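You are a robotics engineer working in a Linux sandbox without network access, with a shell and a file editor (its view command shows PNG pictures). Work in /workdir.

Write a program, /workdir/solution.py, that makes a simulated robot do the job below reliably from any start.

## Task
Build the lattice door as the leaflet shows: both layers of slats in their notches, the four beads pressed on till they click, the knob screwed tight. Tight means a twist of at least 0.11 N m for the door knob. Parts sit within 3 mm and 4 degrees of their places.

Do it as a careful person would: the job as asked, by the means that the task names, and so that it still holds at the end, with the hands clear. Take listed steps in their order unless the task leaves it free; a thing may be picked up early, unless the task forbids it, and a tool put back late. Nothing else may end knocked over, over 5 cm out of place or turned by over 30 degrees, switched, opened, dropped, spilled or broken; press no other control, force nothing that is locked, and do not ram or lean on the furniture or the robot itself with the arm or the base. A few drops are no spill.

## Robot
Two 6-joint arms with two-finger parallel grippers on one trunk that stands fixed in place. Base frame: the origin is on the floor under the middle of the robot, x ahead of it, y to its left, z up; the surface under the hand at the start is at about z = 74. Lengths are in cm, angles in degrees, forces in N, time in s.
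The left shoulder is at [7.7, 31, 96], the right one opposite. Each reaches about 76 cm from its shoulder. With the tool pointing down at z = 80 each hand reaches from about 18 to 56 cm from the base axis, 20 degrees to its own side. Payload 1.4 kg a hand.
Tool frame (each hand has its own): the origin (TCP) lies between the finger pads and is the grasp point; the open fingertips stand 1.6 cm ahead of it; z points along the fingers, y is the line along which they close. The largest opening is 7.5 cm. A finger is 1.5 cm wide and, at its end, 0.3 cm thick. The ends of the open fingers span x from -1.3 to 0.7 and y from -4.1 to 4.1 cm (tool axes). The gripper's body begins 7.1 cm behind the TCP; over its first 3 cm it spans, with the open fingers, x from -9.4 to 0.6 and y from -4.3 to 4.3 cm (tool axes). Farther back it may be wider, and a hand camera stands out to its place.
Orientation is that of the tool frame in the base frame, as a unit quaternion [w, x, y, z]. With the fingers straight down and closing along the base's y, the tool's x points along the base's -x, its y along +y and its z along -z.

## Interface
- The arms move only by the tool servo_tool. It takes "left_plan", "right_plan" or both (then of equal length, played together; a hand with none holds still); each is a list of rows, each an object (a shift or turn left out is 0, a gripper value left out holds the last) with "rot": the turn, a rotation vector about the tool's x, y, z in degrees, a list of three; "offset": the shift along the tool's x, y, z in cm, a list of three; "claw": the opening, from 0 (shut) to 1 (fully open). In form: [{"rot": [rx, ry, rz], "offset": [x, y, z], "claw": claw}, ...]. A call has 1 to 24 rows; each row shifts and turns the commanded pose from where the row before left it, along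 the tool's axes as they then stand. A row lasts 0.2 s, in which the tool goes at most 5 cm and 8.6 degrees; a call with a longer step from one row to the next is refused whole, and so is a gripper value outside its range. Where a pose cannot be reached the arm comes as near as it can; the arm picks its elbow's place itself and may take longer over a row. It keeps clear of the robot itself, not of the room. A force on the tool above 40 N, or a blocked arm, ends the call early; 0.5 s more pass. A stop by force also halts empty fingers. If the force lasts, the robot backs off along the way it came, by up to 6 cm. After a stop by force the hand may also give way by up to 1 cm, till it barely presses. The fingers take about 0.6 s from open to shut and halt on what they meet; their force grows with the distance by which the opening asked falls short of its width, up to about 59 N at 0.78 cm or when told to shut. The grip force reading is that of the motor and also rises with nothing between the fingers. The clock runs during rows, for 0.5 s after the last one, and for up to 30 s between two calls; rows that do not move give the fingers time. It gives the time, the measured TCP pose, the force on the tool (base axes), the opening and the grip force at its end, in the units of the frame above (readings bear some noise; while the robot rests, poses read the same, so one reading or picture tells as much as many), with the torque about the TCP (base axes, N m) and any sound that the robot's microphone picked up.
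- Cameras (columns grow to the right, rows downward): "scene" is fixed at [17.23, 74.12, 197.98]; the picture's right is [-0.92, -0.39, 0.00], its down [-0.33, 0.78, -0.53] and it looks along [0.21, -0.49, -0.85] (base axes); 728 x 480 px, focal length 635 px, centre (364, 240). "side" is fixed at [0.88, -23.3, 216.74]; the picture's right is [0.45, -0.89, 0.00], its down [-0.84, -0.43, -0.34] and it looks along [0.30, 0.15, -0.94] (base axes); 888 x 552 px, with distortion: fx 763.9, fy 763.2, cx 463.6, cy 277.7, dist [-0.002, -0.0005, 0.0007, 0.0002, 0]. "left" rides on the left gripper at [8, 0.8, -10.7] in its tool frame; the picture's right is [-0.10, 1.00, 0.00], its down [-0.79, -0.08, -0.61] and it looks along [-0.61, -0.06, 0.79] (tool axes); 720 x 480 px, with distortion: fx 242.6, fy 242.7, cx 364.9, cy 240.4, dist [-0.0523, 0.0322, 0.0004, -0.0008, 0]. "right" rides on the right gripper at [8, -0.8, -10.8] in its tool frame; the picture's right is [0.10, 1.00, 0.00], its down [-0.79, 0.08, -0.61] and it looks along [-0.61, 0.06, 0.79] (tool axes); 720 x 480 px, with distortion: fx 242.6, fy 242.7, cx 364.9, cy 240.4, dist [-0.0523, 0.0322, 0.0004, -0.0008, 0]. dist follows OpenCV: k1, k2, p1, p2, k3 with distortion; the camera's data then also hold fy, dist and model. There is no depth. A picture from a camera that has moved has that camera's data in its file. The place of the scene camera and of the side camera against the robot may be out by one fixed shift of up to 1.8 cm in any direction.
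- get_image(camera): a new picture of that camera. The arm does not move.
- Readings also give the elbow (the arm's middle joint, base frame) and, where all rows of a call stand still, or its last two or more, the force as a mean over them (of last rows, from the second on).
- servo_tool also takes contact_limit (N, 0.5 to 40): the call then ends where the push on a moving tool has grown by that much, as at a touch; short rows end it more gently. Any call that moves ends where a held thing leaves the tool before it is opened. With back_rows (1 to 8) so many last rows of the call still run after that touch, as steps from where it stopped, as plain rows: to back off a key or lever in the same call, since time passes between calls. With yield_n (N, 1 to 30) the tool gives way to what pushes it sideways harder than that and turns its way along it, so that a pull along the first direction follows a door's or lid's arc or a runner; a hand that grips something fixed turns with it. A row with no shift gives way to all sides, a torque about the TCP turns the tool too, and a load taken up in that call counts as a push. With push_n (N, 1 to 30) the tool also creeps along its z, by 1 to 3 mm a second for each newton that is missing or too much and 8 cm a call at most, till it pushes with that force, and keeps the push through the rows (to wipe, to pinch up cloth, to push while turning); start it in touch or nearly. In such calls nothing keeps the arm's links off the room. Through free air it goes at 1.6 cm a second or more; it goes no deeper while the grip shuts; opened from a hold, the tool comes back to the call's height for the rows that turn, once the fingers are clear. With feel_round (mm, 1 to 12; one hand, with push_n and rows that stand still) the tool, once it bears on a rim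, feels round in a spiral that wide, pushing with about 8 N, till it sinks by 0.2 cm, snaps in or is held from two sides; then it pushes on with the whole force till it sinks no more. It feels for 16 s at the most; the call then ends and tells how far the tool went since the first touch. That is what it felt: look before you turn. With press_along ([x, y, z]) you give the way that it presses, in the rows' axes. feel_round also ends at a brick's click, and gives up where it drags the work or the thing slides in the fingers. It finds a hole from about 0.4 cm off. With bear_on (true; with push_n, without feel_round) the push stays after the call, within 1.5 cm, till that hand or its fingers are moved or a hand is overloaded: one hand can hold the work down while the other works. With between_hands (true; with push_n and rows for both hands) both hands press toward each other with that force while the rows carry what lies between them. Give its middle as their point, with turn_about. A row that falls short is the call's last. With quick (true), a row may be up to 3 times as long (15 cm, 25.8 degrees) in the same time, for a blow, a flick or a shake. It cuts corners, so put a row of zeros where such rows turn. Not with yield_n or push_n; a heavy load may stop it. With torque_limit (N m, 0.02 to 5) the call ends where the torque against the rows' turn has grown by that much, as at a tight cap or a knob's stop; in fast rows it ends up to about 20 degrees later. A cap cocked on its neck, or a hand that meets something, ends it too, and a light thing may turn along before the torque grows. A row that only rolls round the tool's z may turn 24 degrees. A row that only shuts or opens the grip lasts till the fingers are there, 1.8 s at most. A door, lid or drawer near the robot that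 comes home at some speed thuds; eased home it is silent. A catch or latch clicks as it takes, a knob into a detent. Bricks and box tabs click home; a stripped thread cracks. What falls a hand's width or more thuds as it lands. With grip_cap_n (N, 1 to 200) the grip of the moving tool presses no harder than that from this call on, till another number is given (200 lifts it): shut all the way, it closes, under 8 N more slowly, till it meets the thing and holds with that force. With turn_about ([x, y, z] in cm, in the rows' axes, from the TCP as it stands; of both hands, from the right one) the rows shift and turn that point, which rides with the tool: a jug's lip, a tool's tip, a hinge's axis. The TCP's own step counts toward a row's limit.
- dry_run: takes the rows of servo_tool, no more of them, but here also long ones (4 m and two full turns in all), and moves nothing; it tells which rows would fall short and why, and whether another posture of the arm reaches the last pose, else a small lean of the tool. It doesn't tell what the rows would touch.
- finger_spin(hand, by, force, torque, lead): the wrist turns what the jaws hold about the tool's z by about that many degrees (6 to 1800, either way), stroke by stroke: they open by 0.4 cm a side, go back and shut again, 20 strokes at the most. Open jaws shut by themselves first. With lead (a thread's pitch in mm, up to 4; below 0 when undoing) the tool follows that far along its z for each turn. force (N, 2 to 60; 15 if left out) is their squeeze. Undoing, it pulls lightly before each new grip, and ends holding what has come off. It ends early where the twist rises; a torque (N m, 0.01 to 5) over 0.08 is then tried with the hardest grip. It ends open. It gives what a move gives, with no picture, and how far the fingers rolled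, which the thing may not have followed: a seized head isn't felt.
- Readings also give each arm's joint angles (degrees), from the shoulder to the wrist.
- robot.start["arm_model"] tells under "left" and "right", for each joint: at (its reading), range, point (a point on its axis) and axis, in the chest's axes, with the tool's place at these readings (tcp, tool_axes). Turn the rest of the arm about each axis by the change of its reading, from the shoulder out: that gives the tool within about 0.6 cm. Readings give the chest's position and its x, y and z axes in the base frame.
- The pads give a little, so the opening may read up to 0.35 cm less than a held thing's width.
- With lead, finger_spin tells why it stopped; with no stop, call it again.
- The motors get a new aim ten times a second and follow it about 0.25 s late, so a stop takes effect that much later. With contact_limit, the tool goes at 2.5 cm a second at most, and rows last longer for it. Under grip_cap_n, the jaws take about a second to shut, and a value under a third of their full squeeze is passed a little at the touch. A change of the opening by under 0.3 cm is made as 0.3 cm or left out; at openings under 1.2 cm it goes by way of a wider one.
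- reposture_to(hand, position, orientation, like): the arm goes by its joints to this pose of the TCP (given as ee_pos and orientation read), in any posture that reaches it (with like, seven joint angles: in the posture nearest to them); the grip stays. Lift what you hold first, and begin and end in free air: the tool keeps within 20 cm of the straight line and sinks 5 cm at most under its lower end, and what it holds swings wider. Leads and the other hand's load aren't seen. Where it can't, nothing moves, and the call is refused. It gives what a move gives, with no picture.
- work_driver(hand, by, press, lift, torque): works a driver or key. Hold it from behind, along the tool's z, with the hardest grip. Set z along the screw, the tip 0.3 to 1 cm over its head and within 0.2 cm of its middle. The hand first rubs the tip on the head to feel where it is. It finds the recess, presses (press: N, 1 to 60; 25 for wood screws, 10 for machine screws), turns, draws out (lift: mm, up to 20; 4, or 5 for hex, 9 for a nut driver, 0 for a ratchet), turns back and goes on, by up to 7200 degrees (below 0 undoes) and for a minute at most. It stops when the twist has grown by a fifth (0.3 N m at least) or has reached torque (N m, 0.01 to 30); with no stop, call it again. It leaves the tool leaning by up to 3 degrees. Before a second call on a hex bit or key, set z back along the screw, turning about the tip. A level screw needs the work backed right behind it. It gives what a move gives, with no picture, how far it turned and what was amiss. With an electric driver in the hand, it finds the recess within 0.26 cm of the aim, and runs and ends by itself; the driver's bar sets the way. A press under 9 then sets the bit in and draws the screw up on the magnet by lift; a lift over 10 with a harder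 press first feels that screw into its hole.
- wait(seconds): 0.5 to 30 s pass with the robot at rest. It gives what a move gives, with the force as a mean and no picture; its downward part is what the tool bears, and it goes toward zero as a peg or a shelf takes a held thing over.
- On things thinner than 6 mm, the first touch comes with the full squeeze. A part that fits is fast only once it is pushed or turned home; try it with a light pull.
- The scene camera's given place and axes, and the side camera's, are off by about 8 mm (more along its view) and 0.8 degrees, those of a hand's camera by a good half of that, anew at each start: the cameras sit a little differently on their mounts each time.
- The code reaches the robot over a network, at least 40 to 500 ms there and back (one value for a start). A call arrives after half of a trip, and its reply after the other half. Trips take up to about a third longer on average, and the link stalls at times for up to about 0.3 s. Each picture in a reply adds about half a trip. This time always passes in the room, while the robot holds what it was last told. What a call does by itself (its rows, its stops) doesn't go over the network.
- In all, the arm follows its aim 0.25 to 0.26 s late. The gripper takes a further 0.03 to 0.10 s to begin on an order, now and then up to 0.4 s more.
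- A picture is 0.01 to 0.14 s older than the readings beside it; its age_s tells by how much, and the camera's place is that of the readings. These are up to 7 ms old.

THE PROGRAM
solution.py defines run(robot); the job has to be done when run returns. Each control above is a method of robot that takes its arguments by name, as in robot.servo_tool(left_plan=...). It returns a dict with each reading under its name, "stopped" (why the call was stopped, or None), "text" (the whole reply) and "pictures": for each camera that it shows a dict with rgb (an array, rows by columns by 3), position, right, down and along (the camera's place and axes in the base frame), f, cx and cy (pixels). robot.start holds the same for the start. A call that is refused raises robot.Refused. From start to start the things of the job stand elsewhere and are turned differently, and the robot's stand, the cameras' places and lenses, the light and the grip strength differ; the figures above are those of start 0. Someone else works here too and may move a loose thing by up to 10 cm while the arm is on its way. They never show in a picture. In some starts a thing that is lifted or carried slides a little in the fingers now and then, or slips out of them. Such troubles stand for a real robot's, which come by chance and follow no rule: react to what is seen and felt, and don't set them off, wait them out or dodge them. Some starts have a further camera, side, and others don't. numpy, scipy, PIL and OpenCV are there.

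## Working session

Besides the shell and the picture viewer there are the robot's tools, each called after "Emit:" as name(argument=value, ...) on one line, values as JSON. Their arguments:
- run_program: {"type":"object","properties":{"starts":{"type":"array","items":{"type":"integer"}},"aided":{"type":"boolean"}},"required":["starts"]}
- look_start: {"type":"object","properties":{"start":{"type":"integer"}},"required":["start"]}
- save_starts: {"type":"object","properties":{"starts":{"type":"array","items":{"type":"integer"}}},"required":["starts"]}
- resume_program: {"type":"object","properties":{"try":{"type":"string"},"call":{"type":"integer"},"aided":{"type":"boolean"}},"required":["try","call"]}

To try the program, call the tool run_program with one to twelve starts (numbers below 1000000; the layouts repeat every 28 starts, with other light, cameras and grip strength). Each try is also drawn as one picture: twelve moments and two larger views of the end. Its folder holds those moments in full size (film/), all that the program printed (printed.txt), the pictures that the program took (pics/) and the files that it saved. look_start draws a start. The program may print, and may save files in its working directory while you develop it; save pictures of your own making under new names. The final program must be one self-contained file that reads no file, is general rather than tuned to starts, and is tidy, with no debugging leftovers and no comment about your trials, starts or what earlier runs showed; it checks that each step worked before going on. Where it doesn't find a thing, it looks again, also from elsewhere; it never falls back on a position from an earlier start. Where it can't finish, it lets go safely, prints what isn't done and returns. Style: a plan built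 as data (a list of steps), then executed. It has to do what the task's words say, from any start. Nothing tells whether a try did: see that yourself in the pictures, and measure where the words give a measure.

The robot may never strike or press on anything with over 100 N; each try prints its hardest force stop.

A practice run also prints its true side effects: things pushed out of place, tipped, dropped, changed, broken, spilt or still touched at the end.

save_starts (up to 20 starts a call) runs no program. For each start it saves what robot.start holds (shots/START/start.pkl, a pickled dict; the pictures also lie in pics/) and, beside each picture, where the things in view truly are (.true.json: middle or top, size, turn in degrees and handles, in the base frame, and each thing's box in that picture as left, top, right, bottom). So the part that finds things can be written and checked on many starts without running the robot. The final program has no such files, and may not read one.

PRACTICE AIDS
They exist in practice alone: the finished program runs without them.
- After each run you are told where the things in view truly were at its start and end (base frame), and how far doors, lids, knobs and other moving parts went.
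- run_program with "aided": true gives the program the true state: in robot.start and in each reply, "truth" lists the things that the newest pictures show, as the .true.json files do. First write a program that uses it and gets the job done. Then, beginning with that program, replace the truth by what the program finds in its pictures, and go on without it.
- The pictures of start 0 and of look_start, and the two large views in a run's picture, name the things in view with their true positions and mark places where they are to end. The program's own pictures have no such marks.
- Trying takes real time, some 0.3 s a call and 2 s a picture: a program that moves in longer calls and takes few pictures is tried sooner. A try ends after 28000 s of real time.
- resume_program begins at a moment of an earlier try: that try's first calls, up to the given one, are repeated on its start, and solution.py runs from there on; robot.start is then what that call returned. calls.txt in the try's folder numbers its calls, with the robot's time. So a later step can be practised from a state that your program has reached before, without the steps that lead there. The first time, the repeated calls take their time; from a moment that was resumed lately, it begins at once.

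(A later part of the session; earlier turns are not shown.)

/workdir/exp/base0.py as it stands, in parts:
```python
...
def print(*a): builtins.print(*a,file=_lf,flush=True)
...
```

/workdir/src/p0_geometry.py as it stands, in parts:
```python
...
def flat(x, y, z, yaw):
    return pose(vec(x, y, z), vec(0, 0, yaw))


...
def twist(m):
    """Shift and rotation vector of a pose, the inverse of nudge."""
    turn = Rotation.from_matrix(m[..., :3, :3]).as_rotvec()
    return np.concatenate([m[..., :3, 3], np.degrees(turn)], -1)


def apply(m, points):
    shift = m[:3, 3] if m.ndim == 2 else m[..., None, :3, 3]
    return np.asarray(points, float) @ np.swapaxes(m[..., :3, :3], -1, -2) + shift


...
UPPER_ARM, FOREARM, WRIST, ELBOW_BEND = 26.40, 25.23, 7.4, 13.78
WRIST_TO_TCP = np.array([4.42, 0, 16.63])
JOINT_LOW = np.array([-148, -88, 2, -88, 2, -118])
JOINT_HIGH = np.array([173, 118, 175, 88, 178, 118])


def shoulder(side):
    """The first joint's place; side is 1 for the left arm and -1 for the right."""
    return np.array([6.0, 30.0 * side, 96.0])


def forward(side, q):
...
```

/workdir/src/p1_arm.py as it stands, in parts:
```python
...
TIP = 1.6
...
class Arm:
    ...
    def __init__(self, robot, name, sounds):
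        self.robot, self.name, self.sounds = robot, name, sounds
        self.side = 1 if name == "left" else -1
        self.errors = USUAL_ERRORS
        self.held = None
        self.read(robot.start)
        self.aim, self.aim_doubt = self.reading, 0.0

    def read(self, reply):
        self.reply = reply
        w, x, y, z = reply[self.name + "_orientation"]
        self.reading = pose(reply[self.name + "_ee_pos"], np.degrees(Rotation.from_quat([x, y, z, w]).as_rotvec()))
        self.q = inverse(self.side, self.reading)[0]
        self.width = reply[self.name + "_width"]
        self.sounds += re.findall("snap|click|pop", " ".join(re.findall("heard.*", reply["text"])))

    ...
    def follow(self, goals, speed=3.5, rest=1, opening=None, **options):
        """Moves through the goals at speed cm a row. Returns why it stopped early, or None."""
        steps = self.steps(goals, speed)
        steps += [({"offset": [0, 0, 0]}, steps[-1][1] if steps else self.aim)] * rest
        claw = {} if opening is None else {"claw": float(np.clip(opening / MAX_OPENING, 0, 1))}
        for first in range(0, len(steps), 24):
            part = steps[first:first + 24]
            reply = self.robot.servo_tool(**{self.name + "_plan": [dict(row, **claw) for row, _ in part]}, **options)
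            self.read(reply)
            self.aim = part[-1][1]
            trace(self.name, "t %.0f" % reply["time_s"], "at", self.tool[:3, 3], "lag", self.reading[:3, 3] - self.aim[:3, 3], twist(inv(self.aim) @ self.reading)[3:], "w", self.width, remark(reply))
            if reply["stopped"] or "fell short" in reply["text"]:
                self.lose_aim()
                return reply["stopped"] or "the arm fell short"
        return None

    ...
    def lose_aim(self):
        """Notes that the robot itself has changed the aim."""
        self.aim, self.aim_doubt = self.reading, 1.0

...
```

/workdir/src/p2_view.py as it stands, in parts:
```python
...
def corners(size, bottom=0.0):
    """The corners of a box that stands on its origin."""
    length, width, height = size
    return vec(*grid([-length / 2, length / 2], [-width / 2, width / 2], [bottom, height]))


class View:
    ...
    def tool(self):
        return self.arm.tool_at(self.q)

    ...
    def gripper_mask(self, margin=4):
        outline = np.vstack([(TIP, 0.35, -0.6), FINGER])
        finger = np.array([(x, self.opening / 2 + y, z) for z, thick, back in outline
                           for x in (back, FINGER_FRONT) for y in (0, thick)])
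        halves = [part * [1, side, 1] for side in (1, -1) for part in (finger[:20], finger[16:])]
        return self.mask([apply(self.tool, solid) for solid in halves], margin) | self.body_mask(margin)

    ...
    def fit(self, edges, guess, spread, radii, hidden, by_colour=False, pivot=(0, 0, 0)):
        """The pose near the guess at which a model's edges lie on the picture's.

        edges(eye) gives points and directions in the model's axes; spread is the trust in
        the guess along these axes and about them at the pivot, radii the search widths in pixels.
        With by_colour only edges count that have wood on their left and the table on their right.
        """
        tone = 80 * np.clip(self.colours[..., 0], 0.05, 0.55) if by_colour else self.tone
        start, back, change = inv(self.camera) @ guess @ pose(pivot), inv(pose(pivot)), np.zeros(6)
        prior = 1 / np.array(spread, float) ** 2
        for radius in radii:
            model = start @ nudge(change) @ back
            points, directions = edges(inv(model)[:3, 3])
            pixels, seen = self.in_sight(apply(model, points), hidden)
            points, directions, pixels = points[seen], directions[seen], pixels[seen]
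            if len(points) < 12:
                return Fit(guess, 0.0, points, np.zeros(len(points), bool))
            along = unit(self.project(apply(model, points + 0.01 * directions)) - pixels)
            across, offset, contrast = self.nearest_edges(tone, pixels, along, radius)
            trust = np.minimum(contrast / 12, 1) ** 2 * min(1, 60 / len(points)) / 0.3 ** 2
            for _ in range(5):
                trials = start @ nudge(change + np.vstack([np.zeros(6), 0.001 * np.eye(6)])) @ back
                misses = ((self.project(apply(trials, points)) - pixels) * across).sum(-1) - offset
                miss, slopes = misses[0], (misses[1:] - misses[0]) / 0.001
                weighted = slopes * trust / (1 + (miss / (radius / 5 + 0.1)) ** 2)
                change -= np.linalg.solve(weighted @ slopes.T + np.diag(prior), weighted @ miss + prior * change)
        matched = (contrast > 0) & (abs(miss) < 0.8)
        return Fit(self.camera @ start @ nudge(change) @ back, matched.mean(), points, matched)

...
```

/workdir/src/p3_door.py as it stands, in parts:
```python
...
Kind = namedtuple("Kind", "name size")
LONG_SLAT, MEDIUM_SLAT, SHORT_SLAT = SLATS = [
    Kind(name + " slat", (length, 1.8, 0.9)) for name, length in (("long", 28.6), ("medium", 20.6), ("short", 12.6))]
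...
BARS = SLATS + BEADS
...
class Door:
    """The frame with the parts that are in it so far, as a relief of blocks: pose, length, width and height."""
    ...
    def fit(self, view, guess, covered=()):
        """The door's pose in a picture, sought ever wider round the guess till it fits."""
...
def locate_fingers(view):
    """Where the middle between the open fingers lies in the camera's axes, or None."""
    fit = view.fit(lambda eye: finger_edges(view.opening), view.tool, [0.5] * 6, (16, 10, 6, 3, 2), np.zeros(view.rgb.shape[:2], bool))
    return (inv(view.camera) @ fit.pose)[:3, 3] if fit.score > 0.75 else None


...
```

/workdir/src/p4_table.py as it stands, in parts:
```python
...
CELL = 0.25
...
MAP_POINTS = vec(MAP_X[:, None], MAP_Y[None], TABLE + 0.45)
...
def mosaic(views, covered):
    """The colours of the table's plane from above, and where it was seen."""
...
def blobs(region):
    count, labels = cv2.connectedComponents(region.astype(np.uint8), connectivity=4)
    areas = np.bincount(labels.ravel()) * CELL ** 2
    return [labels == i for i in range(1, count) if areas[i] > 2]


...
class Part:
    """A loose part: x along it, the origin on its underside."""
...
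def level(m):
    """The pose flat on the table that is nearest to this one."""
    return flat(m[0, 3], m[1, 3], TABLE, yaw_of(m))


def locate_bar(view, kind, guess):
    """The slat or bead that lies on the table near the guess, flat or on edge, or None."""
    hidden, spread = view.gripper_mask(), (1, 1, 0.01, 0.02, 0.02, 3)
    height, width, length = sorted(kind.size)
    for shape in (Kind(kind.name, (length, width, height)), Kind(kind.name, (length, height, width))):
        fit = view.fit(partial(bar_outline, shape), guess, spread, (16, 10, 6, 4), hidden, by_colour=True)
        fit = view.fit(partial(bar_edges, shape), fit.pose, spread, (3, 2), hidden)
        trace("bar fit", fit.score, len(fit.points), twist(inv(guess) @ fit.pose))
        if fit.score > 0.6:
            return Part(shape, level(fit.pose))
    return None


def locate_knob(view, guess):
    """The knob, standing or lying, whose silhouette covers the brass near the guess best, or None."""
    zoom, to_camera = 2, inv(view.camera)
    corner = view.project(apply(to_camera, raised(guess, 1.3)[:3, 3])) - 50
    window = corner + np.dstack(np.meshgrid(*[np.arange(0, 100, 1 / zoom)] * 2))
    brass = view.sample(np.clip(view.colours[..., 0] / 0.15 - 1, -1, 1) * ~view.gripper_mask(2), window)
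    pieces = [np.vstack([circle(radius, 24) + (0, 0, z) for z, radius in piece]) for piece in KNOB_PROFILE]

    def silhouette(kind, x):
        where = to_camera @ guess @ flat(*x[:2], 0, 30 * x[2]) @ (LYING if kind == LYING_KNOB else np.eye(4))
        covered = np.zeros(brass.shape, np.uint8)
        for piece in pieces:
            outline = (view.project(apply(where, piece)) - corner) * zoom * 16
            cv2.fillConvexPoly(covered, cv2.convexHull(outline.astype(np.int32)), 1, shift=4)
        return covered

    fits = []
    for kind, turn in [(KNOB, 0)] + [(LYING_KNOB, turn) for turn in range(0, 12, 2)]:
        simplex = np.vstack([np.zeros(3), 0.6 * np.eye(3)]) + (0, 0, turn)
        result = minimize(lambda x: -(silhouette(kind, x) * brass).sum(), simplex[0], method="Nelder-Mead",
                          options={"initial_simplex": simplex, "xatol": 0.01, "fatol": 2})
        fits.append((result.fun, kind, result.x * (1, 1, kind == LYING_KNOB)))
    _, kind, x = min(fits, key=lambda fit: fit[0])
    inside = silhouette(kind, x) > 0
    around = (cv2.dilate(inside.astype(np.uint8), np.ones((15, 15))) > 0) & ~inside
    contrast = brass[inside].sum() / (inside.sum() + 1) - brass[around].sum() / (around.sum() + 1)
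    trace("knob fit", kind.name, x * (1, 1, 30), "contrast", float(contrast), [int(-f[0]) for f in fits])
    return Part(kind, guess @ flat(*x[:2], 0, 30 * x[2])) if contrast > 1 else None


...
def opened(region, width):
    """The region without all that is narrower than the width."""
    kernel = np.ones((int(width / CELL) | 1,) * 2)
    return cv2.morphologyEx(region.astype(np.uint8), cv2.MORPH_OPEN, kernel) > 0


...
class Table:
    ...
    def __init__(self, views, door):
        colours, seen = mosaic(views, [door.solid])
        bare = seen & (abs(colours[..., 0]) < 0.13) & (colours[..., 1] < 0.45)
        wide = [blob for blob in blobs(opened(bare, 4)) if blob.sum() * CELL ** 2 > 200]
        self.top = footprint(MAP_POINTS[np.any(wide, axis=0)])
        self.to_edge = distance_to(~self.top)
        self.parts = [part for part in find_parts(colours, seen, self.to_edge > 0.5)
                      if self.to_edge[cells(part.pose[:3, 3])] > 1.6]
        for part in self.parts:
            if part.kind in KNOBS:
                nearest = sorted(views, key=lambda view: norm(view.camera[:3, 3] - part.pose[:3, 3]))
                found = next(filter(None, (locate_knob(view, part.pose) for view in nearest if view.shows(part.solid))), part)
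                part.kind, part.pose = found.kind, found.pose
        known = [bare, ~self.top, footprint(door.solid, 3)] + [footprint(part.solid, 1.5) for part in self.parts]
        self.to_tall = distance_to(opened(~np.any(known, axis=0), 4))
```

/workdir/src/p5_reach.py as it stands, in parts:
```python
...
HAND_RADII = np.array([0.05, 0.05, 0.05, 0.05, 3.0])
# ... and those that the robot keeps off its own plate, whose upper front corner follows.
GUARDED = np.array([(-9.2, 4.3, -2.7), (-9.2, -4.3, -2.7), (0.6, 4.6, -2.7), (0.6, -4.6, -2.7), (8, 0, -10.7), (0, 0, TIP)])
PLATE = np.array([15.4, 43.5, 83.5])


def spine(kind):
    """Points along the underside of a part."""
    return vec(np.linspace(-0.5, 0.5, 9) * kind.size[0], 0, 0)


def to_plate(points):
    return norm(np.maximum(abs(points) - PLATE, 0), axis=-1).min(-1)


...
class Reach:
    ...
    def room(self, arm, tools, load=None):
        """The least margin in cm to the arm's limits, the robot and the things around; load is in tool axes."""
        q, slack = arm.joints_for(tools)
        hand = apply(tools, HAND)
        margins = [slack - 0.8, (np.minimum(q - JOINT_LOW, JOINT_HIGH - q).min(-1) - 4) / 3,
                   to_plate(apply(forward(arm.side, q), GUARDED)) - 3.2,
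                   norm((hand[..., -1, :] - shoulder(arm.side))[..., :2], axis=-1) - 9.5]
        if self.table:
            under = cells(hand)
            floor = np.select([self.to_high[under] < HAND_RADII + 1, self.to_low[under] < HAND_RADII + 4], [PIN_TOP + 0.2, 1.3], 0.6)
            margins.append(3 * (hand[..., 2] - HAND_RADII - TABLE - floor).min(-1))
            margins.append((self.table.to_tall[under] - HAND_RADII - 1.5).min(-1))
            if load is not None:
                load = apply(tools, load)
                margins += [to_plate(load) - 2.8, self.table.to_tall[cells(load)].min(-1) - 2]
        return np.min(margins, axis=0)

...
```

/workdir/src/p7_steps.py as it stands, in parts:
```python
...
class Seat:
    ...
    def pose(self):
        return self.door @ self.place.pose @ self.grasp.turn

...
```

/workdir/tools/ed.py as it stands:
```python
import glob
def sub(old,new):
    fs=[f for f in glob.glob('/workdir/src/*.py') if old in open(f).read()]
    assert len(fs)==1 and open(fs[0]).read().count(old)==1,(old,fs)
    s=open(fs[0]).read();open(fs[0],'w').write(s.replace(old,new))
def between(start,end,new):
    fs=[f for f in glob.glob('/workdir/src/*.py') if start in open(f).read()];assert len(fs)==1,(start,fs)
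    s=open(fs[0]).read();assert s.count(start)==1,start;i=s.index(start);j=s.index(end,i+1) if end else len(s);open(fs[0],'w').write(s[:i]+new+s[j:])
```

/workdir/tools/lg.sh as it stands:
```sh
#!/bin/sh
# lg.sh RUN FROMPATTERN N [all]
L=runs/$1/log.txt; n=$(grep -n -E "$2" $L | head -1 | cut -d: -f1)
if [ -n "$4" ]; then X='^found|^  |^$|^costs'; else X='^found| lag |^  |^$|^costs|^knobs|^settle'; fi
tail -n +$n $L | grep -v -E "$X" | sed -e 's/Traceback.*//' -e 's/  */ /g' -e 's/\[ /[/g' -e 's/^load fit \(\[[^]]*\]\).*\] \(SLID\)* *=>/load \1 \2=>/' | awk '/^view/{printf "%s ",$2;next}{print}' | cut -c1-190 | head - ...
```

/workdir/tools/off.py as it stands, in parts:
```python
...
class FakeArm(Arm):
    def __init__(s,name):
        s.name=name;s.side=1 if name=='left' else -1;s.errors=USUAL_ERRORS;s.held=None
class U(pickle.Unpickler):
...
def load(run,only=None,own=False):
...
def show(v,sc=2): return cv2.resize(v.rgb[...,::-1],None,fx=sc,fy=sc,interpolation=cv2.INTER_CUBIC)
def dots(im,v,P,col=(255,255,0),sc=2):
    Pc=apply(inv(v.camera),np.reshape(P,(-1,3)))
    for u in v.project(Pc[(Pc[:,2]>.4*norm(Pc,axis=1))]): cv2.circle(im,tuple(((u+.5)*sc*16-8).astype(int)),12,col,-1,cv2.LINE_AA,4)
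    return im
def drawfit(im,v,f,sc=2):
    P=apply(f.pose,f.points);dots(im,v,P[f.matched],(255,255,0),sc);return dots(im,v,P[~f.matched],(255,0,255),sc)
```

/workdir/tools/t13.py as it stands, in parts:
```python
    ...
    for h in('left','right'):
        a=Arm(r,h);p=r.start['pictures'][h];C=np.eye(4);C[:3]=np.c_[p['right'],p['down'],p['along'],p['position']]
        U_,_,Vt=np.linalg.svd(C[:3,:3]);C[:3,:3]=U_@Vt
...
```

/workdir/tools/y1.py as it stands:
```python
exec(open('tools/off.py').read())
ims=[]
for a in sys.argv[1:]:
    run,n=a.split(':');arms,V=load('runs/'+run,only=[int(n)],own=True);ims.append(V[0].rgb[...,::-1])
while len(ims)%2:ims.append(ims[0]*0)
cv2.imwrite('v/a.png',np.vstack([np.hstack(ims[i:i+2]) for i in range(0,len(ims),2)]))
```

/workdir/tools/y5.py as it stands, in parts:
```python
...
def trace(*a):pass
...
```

View /workdir/v/a.png

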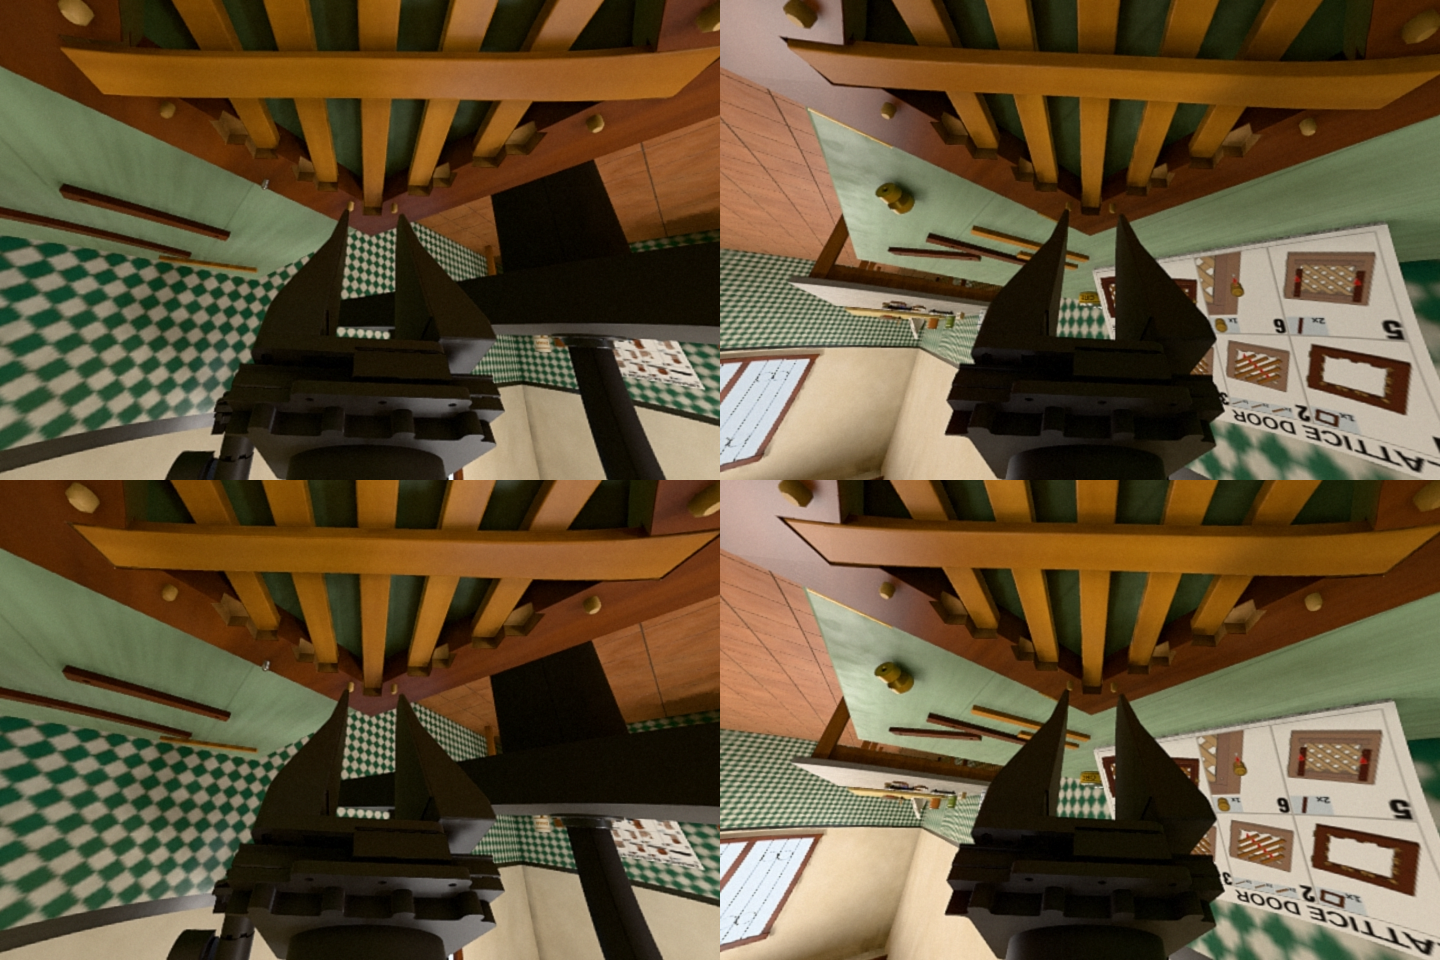

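```bash
cd /workdir; cp -r src src_old4; cat > /tmp/e.py <<'E'
exec(open('/workdir/tools/ed.py').read())
sub("matched = (contrast > 0) & (abs(miss) < 0.8)","matched = (contrast > 0) & (abs(miss) < 0.4 * radii[-1])")
between("def locate_bar(","def locate_knob(",'''def locate_bar(view, kind, guess):
    """The slat or bead that lies on the table near the guess, flat or on edge, or None."""
    hidden, spread, fits = view.gripper_mask(), (1, 1, 0.01, 0.02, 0.02, 3), []
    height, width, length = sorted(kind.size)
    for shape, doubt in ((Kind(kind.name, (length, width, height)), 0), (Kind(kind.name, (length, height, width)), 0.1)):
        rough = view.fit(partial(bar_outline, shape), guess, spread, (16, 10, 6, 4), hidden, by_colour=True)
        fine = view.fit(partial(bar_edges, shape), rough.pose, spread, (3, 2), hidden)
        fits.append(((rough.score + fine.score) / 2 - doubt, Part(shape, level(fine.pose))))
    score, part = max(fits, key=lambda fit: fit[0])
    trace("bar fit", [round(float(fit[0]), 2) for fit in fits], twist(inv(guess) @ part.pose))
    return part if score > 0.55 else None


''')
# reach margins
sub('''# ... and those that the robot keeps off its own plate, whose upper front corner follows.
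GUARDED = np.array([(-9.2, 4.3, -2.7), (-9.2, -4.3, -2.7), (0.6, 4.6, -2.7), (0.6, -4.6, -2.7), (8, 0, -10.7), (0, 0, TIP)])
PLATE = np.array([15.4, 43.5, 83.5])
''','''# ... and those that the robot keeps off its own plate, with how far.
GUARDED = np.array([(-9.2, 4.3, -2.7), (-9.2, -4.3, -2.7), (0.6, 4.6, -2.7), (0.6, -4.6, -2.7), (8, 0, -10.7), (0, 0, TIP)])
GUARDED_RADII = np.array([3.7, 3.7, 3.7, 3.7, 4.9, 3.0])
''')
sub('''def to_plate(points):
    return norm(np.maximum(abs(points) - PLATE, 0), axis=-1).min(-1)''','''def to_plate(points, radii=0):
    return (norm(np.maximum(abs(points) - PLATE, 0), axis=-1) - radii).min(-1)''')
sub('''        margins = [slack - 0.8, (np.minimum(q - JOINT_LOW, JOINT_HIGH - q).min(-1) - 4) / 3,
                   to_plate(apply(forward(arm.side, q), GUARDED)) - 3.2,
                   norm((hand[..., -1, :] - shoulder(arm.side))[..., :2], axis=-1) - 9.5]
''','''        limits = [slack - 0.8, (np.minimum(q - JOINT_LOW, JOINT_HIGH - q).min(-1) - 4) / 3,
                  to_plate(apply(forward(arm.side, q), GUARDED), GUARDED_RADII),
                  norm((hand[..., -1, :] - shoulder(arm.side))[..., :2], axis=-1) - 9.5]
        margins = [np.min(limits, axis=0) - arm.caution]
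''')
sub('''WRIST_TO_TCP = np.array([4.42, 0, 16.63])
''','''WRIST_TO_TCP = np.array([4.42, 0, 16.63])
# The upper front corner of the plate that carries the shoulders.
PLATE = np.array([15.4, 43.5, 83.5])
''')
sub('''        self.held = None
        self.read(robot.start)''','''        self.held = None
        self.caution = 0.0
        self.read(robot.start)''')
sub('''            if reply["stopped"] or "fell short" in reply["text"]:
                self.lose_aim()
                return reply["stopped"] or "the arm fell short"
''','''            if "out of reach" in reply["text"]:
                self.caution = min(self.caution + 0.5, 2)
            if reply["stopped"] or "out of reach" in reply["text"]:
                self.lose_aim()
                return reply["stopped"] or "the arm fell short"
''')
sub('''        colours, seen = mosaic(views, [door.solid])
        bare = seen & (abs(colours[..., 0]) < 0.13) & (colours[..., 1] < 0.45)
        wide = [blob for blob in blobs(opened(bare, 4)) if blob.sum() * CELL ** 2 > 200]
''','''        plate = corners((2 * PLATE[0], 2 * PLATE[1], PLATE[2]), bottom=80)
        colours, seen = mosaic(views, [door.solid, plate])
        bare = seen & (abs(colours[..., 0]) < 0.13) & (colours[..., 1] < 0.45)
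        wide = [blob for blob in blobs(opened(bare, 4)) if blob.sum() * CELL ** 2 > 200 and MAP_POINTS[blob][:, 0].mean() > 25]
''')
E
python3 /tmp/e.py; sed -i 's/s.errors=USUAL_ERRORS;s.held=None/s.errors=USUAL_ERRORS;s.held=None;s.caution=0/' tools/off.py; cat tools/y5.py; cat tools/y4.py; grep -n -B1 "bar fit 0.[0-6]" runs/030_*/log.txt | grep view | head -30
```

```text
exec(open('tools/off.py').read())
def trace(*a):pass
ims=[]
for a in sys.argv[1:]:
    run,cp,ns=a.split(':');ns=[k for r in ns.split(',') for k in range(int(r.split('-')[0]),int(r.split('-')[1])+1)]
    d=pickle.load(open(f'runs/{run}/cp_{cp}.pkl','rb'));door=Door();door.pose=d['door']
    arms,V=load('runs/'+run,only=ns)
    for arm,e in zip(arms,d['errors']):arm.errors=e
    T=Table(V,door);col,seen=mosaic(V,[door.solid])
    im=np.clip(np.dstack([128+0*col[...,2],128+120*col[...,1],128+300*col[...,0]]),0,255).astype(np.uint8)*seen[...,None]
    for m,c in ((T.to_tall==0,(255,0,0)),(T.top,(255,255,255))):
        cv2.drawContours(im,cv2.findContours(m.astype(np.uint8),cv2.RETR_LIST,cv2.CHAIN_APPROX_NONE)[0],-1,c,1)
    for p in T.parts: cv2.polylines(im,[cv2.convexHull(np.stack(cells(p.solid)[::-1],-1).astype(np.int32))],True,(0,0,0),1)
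    print(a,len(T.parts));ims.append(im[::-1,::-1])
cv2.imwrite('v/a.png',np.hstack(ims))
exec(open('tools/off.py').read())
ims=[]
for a in sys.argv[1:]:
    run,n,x,y,yaw=a.split(':');v=load('runs/'+run,only=[int(n)],own=True)[1][0];g=flat(float(x),float(y),74,float(yaw));k=SHORT_SLAT
    hidden, spread = v.gripper_mask(), (1, 1, 0.01, 0.02, 0.02, 3)
    f=v.fit(partial(bar_outline,k),g,spread,(16,10,6,4),hidden,by_colour=True);f=v.fit(partial(bar_edges,k),f.pose,spread,(3,2),hidden);print(f.score)
    c=(v.project(apply(inv(v.camera),g[:3,3]))*4).astype(int);im=drawfit(show(v,4),v,f,4);ims.append(im[max(c[1]-320,0):max(c[1]-320,0)+640,c[0]-300:c[0]+300])
cv2.imwrite('v/a.png',np.hstack(ims))
runs/030_start28/log.txt-776-view 129 left
runs/030_start28/log.txt-835-view 142 left
runs/030_start28/log.txt-894-view 155 left
runs/030_start28/log.txt-953-view 168 left
runs/030_start28/log.txt-1012-view 181 left
runs/030_start28/log.txt-1071-view 194 left
runs/030_start31/log.txt-582-view 87 left
runs/030_start34/log.txt-156-view 38 right
runs/030_start36/log.txt-573-view 85 left
runs/030_start36/log.txt-635-view 100 right
runs/030_start38/log.txt-458-view 65 right
runs/030_start50/log.txt-579-view 83 left
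```

```bash
cd /workdir; cat > tools/z2.py <<'E'
exec(open('tools/off.py').read())
import re
KINDS={k.name:k for k in BARS};out=[]
def trace(*a):out.append(a)
r=np.random.default_rng(0)
for run in sys.argv[1:]:
    L=open(f'runs/{run}/log.txt').read().split('\n');jobs=[];last=None
    for i,l in enumerate(L):
        if l.startswith('bar fit') and L[i-1].startswith('view'): jobs.append(int(L[i-1].split()[1]))
    arms,V=load('runs/'+run,only=jobs,own=True);res=[]
    for v in V:
        c=[t for t in v.truth or [] if t['name'] in KINDS and t['centre'][2]<74.9]
        if not c: continue
        def d(t):
            g=flat(*t['centre'][:2],74,t['yaw']+90*(t['size'][0]<t['size'][1]));return norm((apply(g,spine(KINDS[t['name']]))-v.tool[:3,3])[:,:2],axis=1).min()
        t=min(c,key=d);g=flat(*t['centre'][:2],74,t['yaw']+90*(t['size'][0]<t['size'][1]))
        p=locate_bar(v,KINDS[t['name']],g@flat(*r.normal(0,.25,2),0,r.normal(0,1.5)))
        res.append('%d:%s%s'%(v.number,out[-1][1],'' if p and p.kind in BARS else ' !!'))
    print(run,' '.join(res))
E
python3 tools/z2.py 030_start28 030_start31 030_start34 030_start36 030_start38 030_start50; python3 tools/y5.py 030_start34:0:1-6,13-18 030_start28:0:1-6,13-18
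```

```text
030_start28 25:[0.83, 0.34] 41:[0.94, 0.36] 46:[0.99, 0.36] 51:[0.95, 0.34] 56:[0.94, 0.36] 61:[0.9, 0.36] 66:[0.96, 0.4] 83:[0.97, 0.18] 88:[0.94, 0.36] 93:[0.92, 0.36] 98:[0.91, 0.36] 103:[0.94, 0.48] 116:[0.99, 0.65] 129:[0.77, 0.44] 142:[0.77, 0.44] 155:[0.77, 0.44] 168:[0.78, 0.43] 181:[0.77, 0.23] 194:[0.77, 0.44]
030_start31 25:[0.97, 0.37] 27:[0.95, 0.36] 42:[0.97, 0.42] 47:[0.97, 0.38] 52:[0.98, 0.4] 57:[0.97, 0.38] 62:[0.99, 0.42] 67:[0.98, 0.44] 72:[0.92, 0.36] 77:[0.98, 0.13] 82:[0.93, 0.36] 87:[0.79, 0.42] 100:[0.98, 0.36] 105:[0.96, 0.37] 109:[0.98, 0.36] 113:[0.99, 0.36] 117:[0.96, 0.07] 135:[1.0, 0.28]
030_start34 25:[1.0, 0.42] 38:[0.12, 0.32] !! 51:[0.93, 0.42]
030_start36 38:[0.99, 0.42] 43:[1.0, 0.36] 48:[0.95, 0.38] 53:[0.98, 0.36] 58:[0.96, 0.36] 63:[0.98, 0.4] 68:[0.97, 0.36] 73:[0.96, 0.36] 78:[0.98, 0.12] 80:[0.91, 0.36] 85:[0.84, 0.3] 98:[0.91, 0.07] 100:[0.84, 0.12] 114:[0.89, 0.39] 119:[0.96, 0.46] 123:[0.99, 0.37] 127:[0.92, 0.35] 131:[0.98, 0.46] 145:[0.98, 0.09]
030_start38 25:[0.93, 0.46] 30:[0.98, 0.38] 35:[0.97, 0.41] 40:[0.94, 0.37] 45:[0.98, 0.38] 50:[0.98, 0.42] 55:[0.97, 0.12] 60:[0.97, 0.39] 65:[0.85, 0.45] 78:[0.85, 0.55] 91:[0.99, 0.38] 96:[0.93, 0.37] 101:[0.95, 0.39] 115:[0.96, 0.36] 119:[1.0, 0.35] 123:[0.96, 0.35] 127:[0.94, 0.38]
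030_start50 25:[0.98, 0.18] 30:[0.98, 0.14] 35:[0.97, 0.42] 40:[0.97, 0.36] 53:[0.98, 0.37] 58:[0.96, 0.36] 63:[0.98, 0.16] 68:[0.95, 0.36] 73:[0.94, 0.11] 78:[0.97, 0.35] 83:[0.76, 0.46] 96:[0.98, 0.44]
030_start34:0:1-6,13-18 15
030_start28:0:1-6,13-18 15
```

```bash
cd /workdir; cp v/a.png v/b.png; sh tools/lg.sh 030_start34 'CHECKPOINT 0' 16; python3 tools/y1.py 030_start34:25 030_start34:38
```

```text
CHECKPOINT 0 call 50 t 89.00
IN THE WAY short slat [34.05 -25.49]
RAKE right Kind(name='short slat', size=(12.6, 1.8, 0.9)) 42.36 [33.96 -20.26 75.56] [-0.38 -0.13 -0.91] [3.31 -0.63 0. ]
25 bar fit 1.00 89 [0.01 0.16 0. 0. 0. -1.52]
way 22 12 0 LACK 5.00
way 2 -10 0 LACK 2.05
26 way 7 12 0 LACK 5.00
27 28 way 7 14 0 LACK 5.00
29 way 7 -12 0 LACK 4.25
30 way 5 -14 0 LACK 3.95
31 way 15 10 0 LACK 5.00
way 2 -6 0 LACK 2.05
32 way 7 12 0 LACK 5.00
33 34 way 7 14 0 LACK 5.00
35 way 7 -10 0 LACK 4.50
36 way 5 -14 0 LACK 2.85
```

View /workdir/v/b.png

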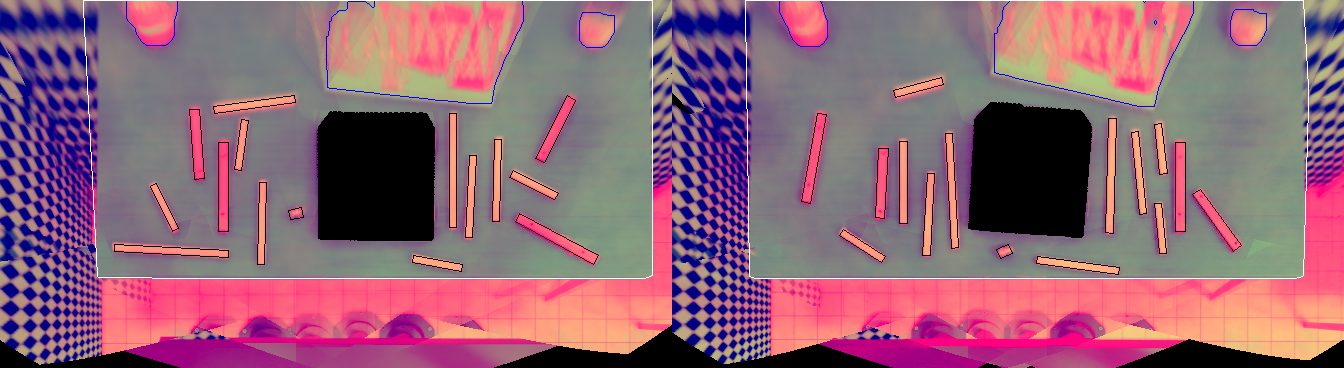

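View /workdir/v/a.png

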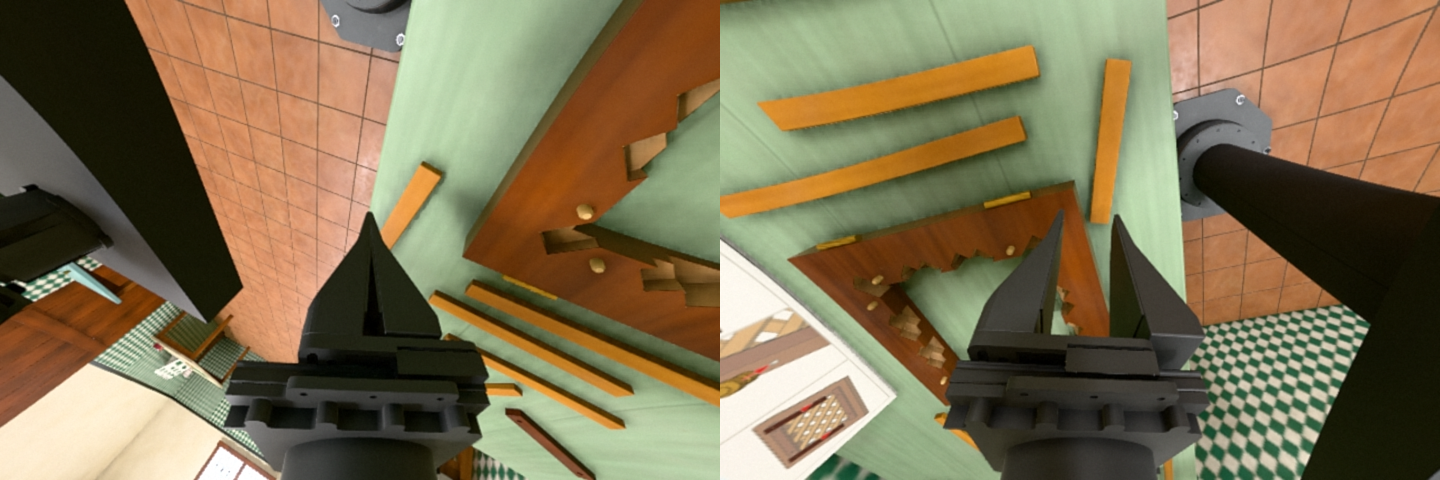

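```bash
cd /workdir; grep -n -B6 -A3 "^view 38" runs/030_start34/log.txt | cut -c1-200; cat > tools/z3.py <<'E'
exec(open('tools/off.py').read())
v=load('runs/030_start34',only=[38],own=True)[1][0]
print([(t['name'],t['centre'],t['yaw'],t['size']) for t in v.truth if 'short slat' in t['name']],v.tool[:3,3])
t=min([t for t in v.truth if 'short slat' in t['name']],key=lambda t:norm(np.array(t['centre'][:2])-[34,-25]))
g=flat(*t['centre'][:2],74,t['yaw']+90*(t['size'][0]<t['size'][1]));k=SHORT_SLAT
hidden, spread = v.gripper_mask(), (1, 1, 0.01, 0.02, 0.02, 3)
f=v.fit(partial(bar_outline,k),g,spread,(16,10,6,4),hidden,by_colour=True);print(f.score)
im=drawfit(show(v,2),v,f,2);dots(im,v,apply(g,corners(k.size)),(0,0,255))
c=np.clip(128+v.colours[...,0]*200,0,255).astype(np.uint8);c=cv2.cvtColor(cv2.resize(c,None,fx=2,fy=2),cv2.COLOR_GRAY2BGR)
cv2.imwrite('v/a.png',np.hstack([im[:600,500:1100],c[:600,500:1100]]))
E
python3 tools/z3.py
```

```text
150-found medium slat [73.7  20.21] 96.00 gain 0.79 red 0.51 free 0.96
151-knobs [(7.3, array([46.83,  9.73]))]
152-knob fit lying knob [ -0.44   0.15 280.56] contrast 1.61 [630, 1252, 1245, 1248, 1251, 1412, 1413]
153-IN THE WAY short slat [ 36.79 -25.92]
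154-way 16 14 0 LACK 4.25
155-right t 170 at [ 37.65 -23.98  82.9 ] lag [0.26 0.24 0.18] [-0.33 -0.15  0.45] w 2.94 
156:view 38 right
157-bar fit 0.52 131 [ 0.92 -1.27 -0.01 -0.01 -0.    0.43]
158-bar fit 0.51 140 [ 0.77 -1.    0.    0.    0.    0.2 ]
159-TROUBLE draw the frame near ~~~~~~~~~^^^^^^^
[('short slat', [47.8, 42.8, 74.4], 27.0, [12.6, 1.8, 0.9]), ('short slat', [63.4, 23.6, 74.4], -7.0, [12.6, 1.8, 0.9]), ('short slat', [36.8, -25.8, 74.4], 71.0, [12.6, 1.8, 0.9]), ('short slat', [53.7, -49.6, 74.4], 63.0, [12.6, 1.8, 0.9])] [ 37.65 -23.98  82.9 ]
0.9022556390977443
```

View /workdir/v/a.png

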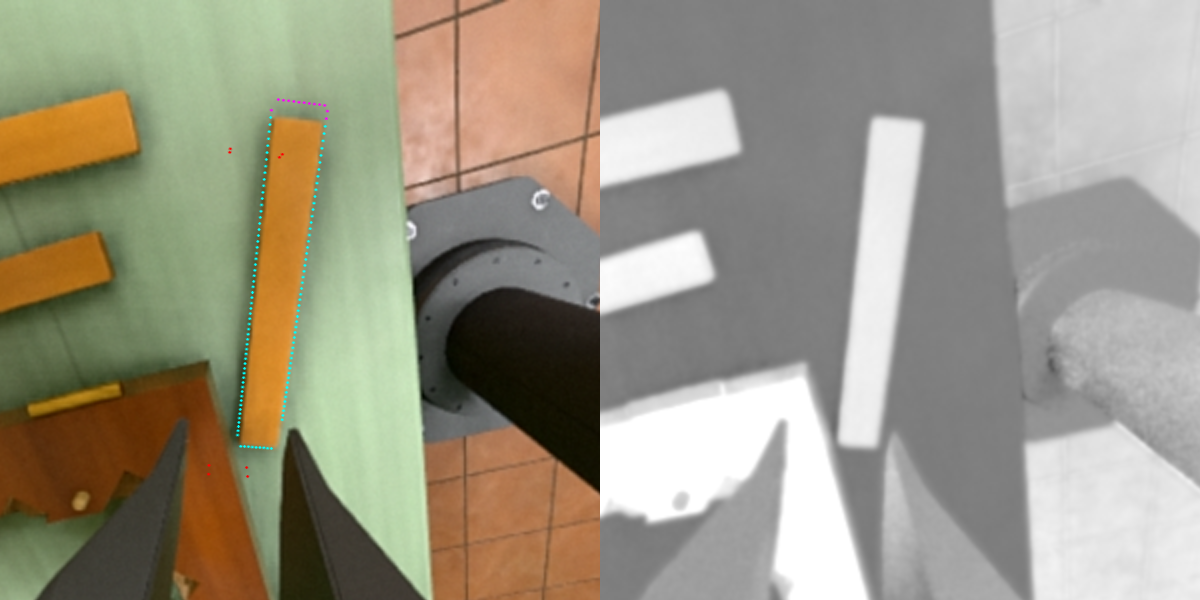

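```bash
cd /workdir; grep -E "^sight|^door " runs/030_start34/log.txt | head -30 | cut -c1-330; cat > tools/z3.py <<'E'
exec(open('tools/off.py').read())
A,V=load('runs/030_start34',only=[25,38,51],own=True)
for v in V:
    t=[t for t in v.truth if 'frame' in t['name']][0];g=flat(*t['centre'][:2],74,t['yaw'])@pose((-.35,0,0))
    f=Door().fit(v,g);print(v.number,v.q,f.score,len(f.points),f.pose[:3,3]-g[:3,3],twist(inv(g)@f.pose)[3:],locate_fingers(v))
    print(json.load(open(v.file.replace('.png','.json'))).get('age_s'))
E
python3 tools/z3.py
```

```text
door search 0.85 795 [ 55.44 -11.39  74.21] 89.84
sight 0.85 795 misfit 0.02 0.02
sight 0.84 703 misfit 0.06 0.07
sight 0.89 651 misfit 0.12 0.13
sight 0.86 378 misfit 0.13 0.15
sight 0.87 610 misfit 0.11 0.16
sight 0.92 420 misfit 0.12 0.17
sight 0.89 811 misfit 0.11 0.15
sight 0.70 209 misfit 0.19 0.59
door search 0.87 870 [53.81 -9.51 74.36] 87.57
sight 0.87 870 misfit 0.18 0.60
sight 0.88 755 misfit 0.17 0.60
sight 0.92 663 misfit 0.16 0.60
sight 0.84 723 misfit 0.16 0.60
sight 0.93 721 misfit 0.15 0.60
sight 0.91 721 misfit 0.15 0.60
sight 0.87 420 misfit 0.14 0.60
sight 0.88 817 misfit 0.15 0.60
sight 0.84 260 misfit 0.15 0.60
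sight 0.85 551 misfit 0.15 0.60
door [ 54.21 -10.24] -90.28 [array([ 0.18,  1.2 ,  0.16,  1.36,  0.62, -0.48,  0.67, -0.39, -0.88, -0.43,  0.4 , -0.13,  0.62,  0.47,  0.06, -1.09,  0.16,  0.11,  0.2 ]), array([ 0.06,  1.07,  0.11,  1.72, -0.2 , -2.37, -0.12, -0.2 ,  0.15, -0.23, -0.63, -0.09,  0.78,  0.44,  0.01, -0.97,  0.18, -0.11,  0.1 ])]
door search 0.86 868 [ 54.28 -10.46  73.98] -90.51
door search 0.89 868 [ 54.24 -10.42  73.96] -90.53
door search 0.88 870 [ 54.26 -10.46  73.94] -90.49
door search 0.88 868 [ 54.26 -10.42  73.98] -90.45
door search 0.87 868 [ 54.29 -10.42  73.97] -90.49
door search 0.87 868 [ 54.27 -10.42  73.95] -90.52
25 [ 12.69  32.98 102.58  67.17  92.93 101.46] 0.7606382978723404 188 [ 0.01 -0.3  -0.05] [-0.95  0.14 -1.11] None
0.023
38 [ 20.8   29.42 105.5   49.8   97.19 -46.41] 0.8424068767908309 349 [-1.62 -0.77 -1.48] [-2.2  -0.96 -0.31] [ 0.19 -0.21 13.04]
0.032
51 [ 21.01  31.55 105.24  51.59 101.35 -45.56] 0.8803986710963455 301 [ 0.01 -0.11 -0.07] [-0.2  -0.16 -0.19] [ 0.19 -0.2  13.07]
0.027
```

```bash
cd /workdir; cat > tools/z3.py <<'E'
exec(open('tools/off.py').read())
for run in sys.argv[1:]:
    A,V=load('runs/'+run,own=True);D=[]
    for v in V:
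        j=json.load(open(v.file.replace('.png','.json')));T=forward(v.arm.side,v.q)
        D.append(apply(inv(T),j['position']))
    D=np.array(D);names=np.array([v.arm.name for v in V])
    for n in('left','right'):D[names==n]-=np.median(D[names==n],axis=0)
    e=norm(D,axis=1);print(run,len(V),np.percentile(e,[50,90,99]),[(V[i].number,round(e[i],2)) for i in np.argsort(-e)[:5]])
print(j)
E
python3 tools/z3.py 030_start34 030_start28 030_start50; grep -B3 "^view 51" runs/030_start34/log.txt | cut -c1-200
```

```text
030_start34 100 [0.04 0.07 0.15] [(79, np.float64(0.17)), (70, np.float64(0.15)), (93, np.float64(0.15)), (9, np.float64(0.14)), (10, np.float64(0.12))]
030_start28 194 [0.03 0.07 0.12] [(55, np.float64(0.16)), (25, np.float64(0.13)), (109, np.float64(0.12)), (168, np.float64(0.12)), (129, np.float64(0.11))]
030_start50 156 [0.03 0.08 0.15] [(82, np.float64(0.17)), (83, np.float64(0.16)), (10, np.float64(0.14)), (125, np.float64(0.14)), (67, np.float64(0.13))]
{'position': [27.44, -8.43, 108.04], 'right': [-0.4157, 0.9084, -0.0455], 'down': [0.4509, 0.2493, 0.8571], 'along': [0.7898, 0.3358, -0.5132], 'f': 242.6, 'cx': 364.9, 'cy': 240.4, 'fy': 242.7, 'dist': [-0.0523, 0.0322, 0.0004, -0.0008, 0], 'model': 'radial', 'age_s': 0.017}
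IN THE WAY short slat [ 36.86 -25.74]
way 16 8 0 LACK 5.00
right t 237 at [ 37.08 -25.25  82.53] lag [ 0.12  0.2  -0.19] [-0.23  0.29  0.49] w 2.92 
view 51 right
```

```bash
cd /workdir; cat > tools/z4.py <<'E'
import re,glob,numpy as np
np.set_printoptions(precision=2,suppress=True)
for key in('door fit','bar fit'):
    R=[]
    for f in sorted(glob.glob('runs/02[5-9]_*/log.txt')+glob.glob('runs/03*/log.txt')):
        L=open(f).read().split('\n')
        for i,l in enumerate(L):
            if l.startswith(key):
                v=np.array(re.findall(r'\[([^\]]*)\]',l)[-1].replace(',',' ').split(),float);R.append((np.linalg.norm(v[:3]),f[5:-8],i,l[:90]))
    R.sort(reverse=True);print(key,len(R),np.percentile([r[0] for r in R],[50,90,99]))
    for r in R[:12]:print(r[1:])
E
python3 tools/z4.py; sed -n 150,158p runs/030_start34/log.txt | cut -c1-150;  grep -n "" runs/030_start34/calls.txt | sed -n 74,84p | cut -c1-250
```

```text
door fit 691 [0.14 0.25 0.38]
('029_start8', 91, 'door fit 0.86 684 [-1.15 -5.46  0.11  0.19  0.07 -0.59]')
('026_start14', 108, 'door fit 0.79 594 [-0.16  5.55  0.04  0.08  0.19  0.21]')
('026_start2', 591, 'door fit 0.46 490 [ 0.96 -1.25  0.25  3.33  2.5  -3.9 ]')
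('026_start5', 92, 'door fit 0.24 666 [ 0.79  0.34  0.03  0.22 -0.5  -0.42]')
('026_start5', 604, 'door fit 0.89 555 [-0.54 -0.4  -0.01 -0.02 -0.   -0.66]')
('026_start5', 450, 'door fit 0.80 621 [ 0.2  -0.45 -0.05 -0.5   0.   -0.32]')
('030_start36', 410, 'door fit 0.70 670 [ 0.12  0.38 -0.01  0.16 -0.02 -0.22]')
('029_start0', 604, 'door fit 0.69 832 [ 0.25  0.28 -0.06  0.29  0.   -0.23]')
('026_start7', 92, 'door fit 0.83 687 [-0.21  0.09  0.29  0.49  0.13  0.12]')
('030_start52', 566, 'door fit 0.82 651 [-0.14 -0.33 -0.   -0.17  0.05  0.03]')
('030_start50', 516, 'door fit 0.73 678 [-0.04  0.35  0.06 -0.08 -0.13  0.81]')
('030_start28', 300, 'door fit 0.89 323 [0.26 0.2  0.14 0.54 0.03 0.2 ]')
bar fit 370 [0.18 0.37 0.85]
('030_start34', 156, 'bar fit 0.52 131 [ 0.92 -1.27 -0.01 -0.01 -0.    0.43]')
('030_start34', 157, 'bar fit 0.51 140 [ 0.77 -1.    0.    0.    0.    0.2 ]')
('029_start3', 421, 'bar fit 0.85 131 [ 0.86  0.17 -0.    0.   -0.   -1.08]')
('029_start3', 1279, 'bar fit 0.76 150 [ 0.84 -0.2  -0.01  0.   -0.01  0.04]')
('029_start0', 1225, 'bar fit 0.59 116 [ 0.81 -0.24 -0.03  0.01  0.   -0.91]')
('029_start0', 1109, 'bar fit 0.55 109 [ 0.76 -0.31 -0.03  0.01  0.   -1.15]')
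('030_start28', 731, 'bar fit 0.98 115 [ 0.27 -0.71 -0.04  0.01  0.    0.66]')
('030_start52', 662, 'bar fit 0.91 150 [ 0.13  0.74 -0.01 -0.   -0.01 -0.55]')
('029_start0', 1167, 'bar fit 0.57 125 [ 0.61 -0.18 -0.02  0.    0.    0.72]')
('030_start28', 686, 'bar fit 0.86 117 [ 0.11 -0.62 -0.05  0.01 -0.    0.35]')
('029_start0', 916, 'bar fit 0.87 107 [ 0.02 -0.58 -0.03  0.01  0.   -0.6 ]')
('029_start0', 826, 'bar fit 0.89 106 [ 0.15 -0.55 -0.04  0.01  0.   -0.  ]')
found medium slat [73.7  20.21] 96.00 gain 0.79 red 0.51 free 0.96
knobs [(7.3, array([46.83,  9.73]))]
knob fit lying knob [ -0.44   0.15 280.56] contrast 1.61 [630, 1252, 1245, 1248, 1251, 1412, 1413]
IN THE WAY short slat [ 36.79 -25.92]
way 16 14 0 LACK 4.25
right t 170 at [ 37.65 -23.98  82.9 ] lag [0.26 0.24 0.18] [-0.33 -0.15  0.45] w 2.94 
view 38 right
bar fit 0.52 131 [ 0.92 -1.27 -0.01 -0.01 -0.    0.43]
bar fit 0.51 140 [ 0.77 -1.    0.    0.    0.    0.2 ]
74:74 146.5 s get_image
75:75 150.8 s servo_tool
76:76 151.1 s get_image
77:77 154.8 s servo_tool
78:78 155.1 s get_image
79:79 158.2 s servo_tool
80:80 158.5 s get_image
81:81 161.8 s servo_tool
82:82 162.1 s get_image
83:83 170.3 s servo_tool
84:84 170.7 s get_image
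```

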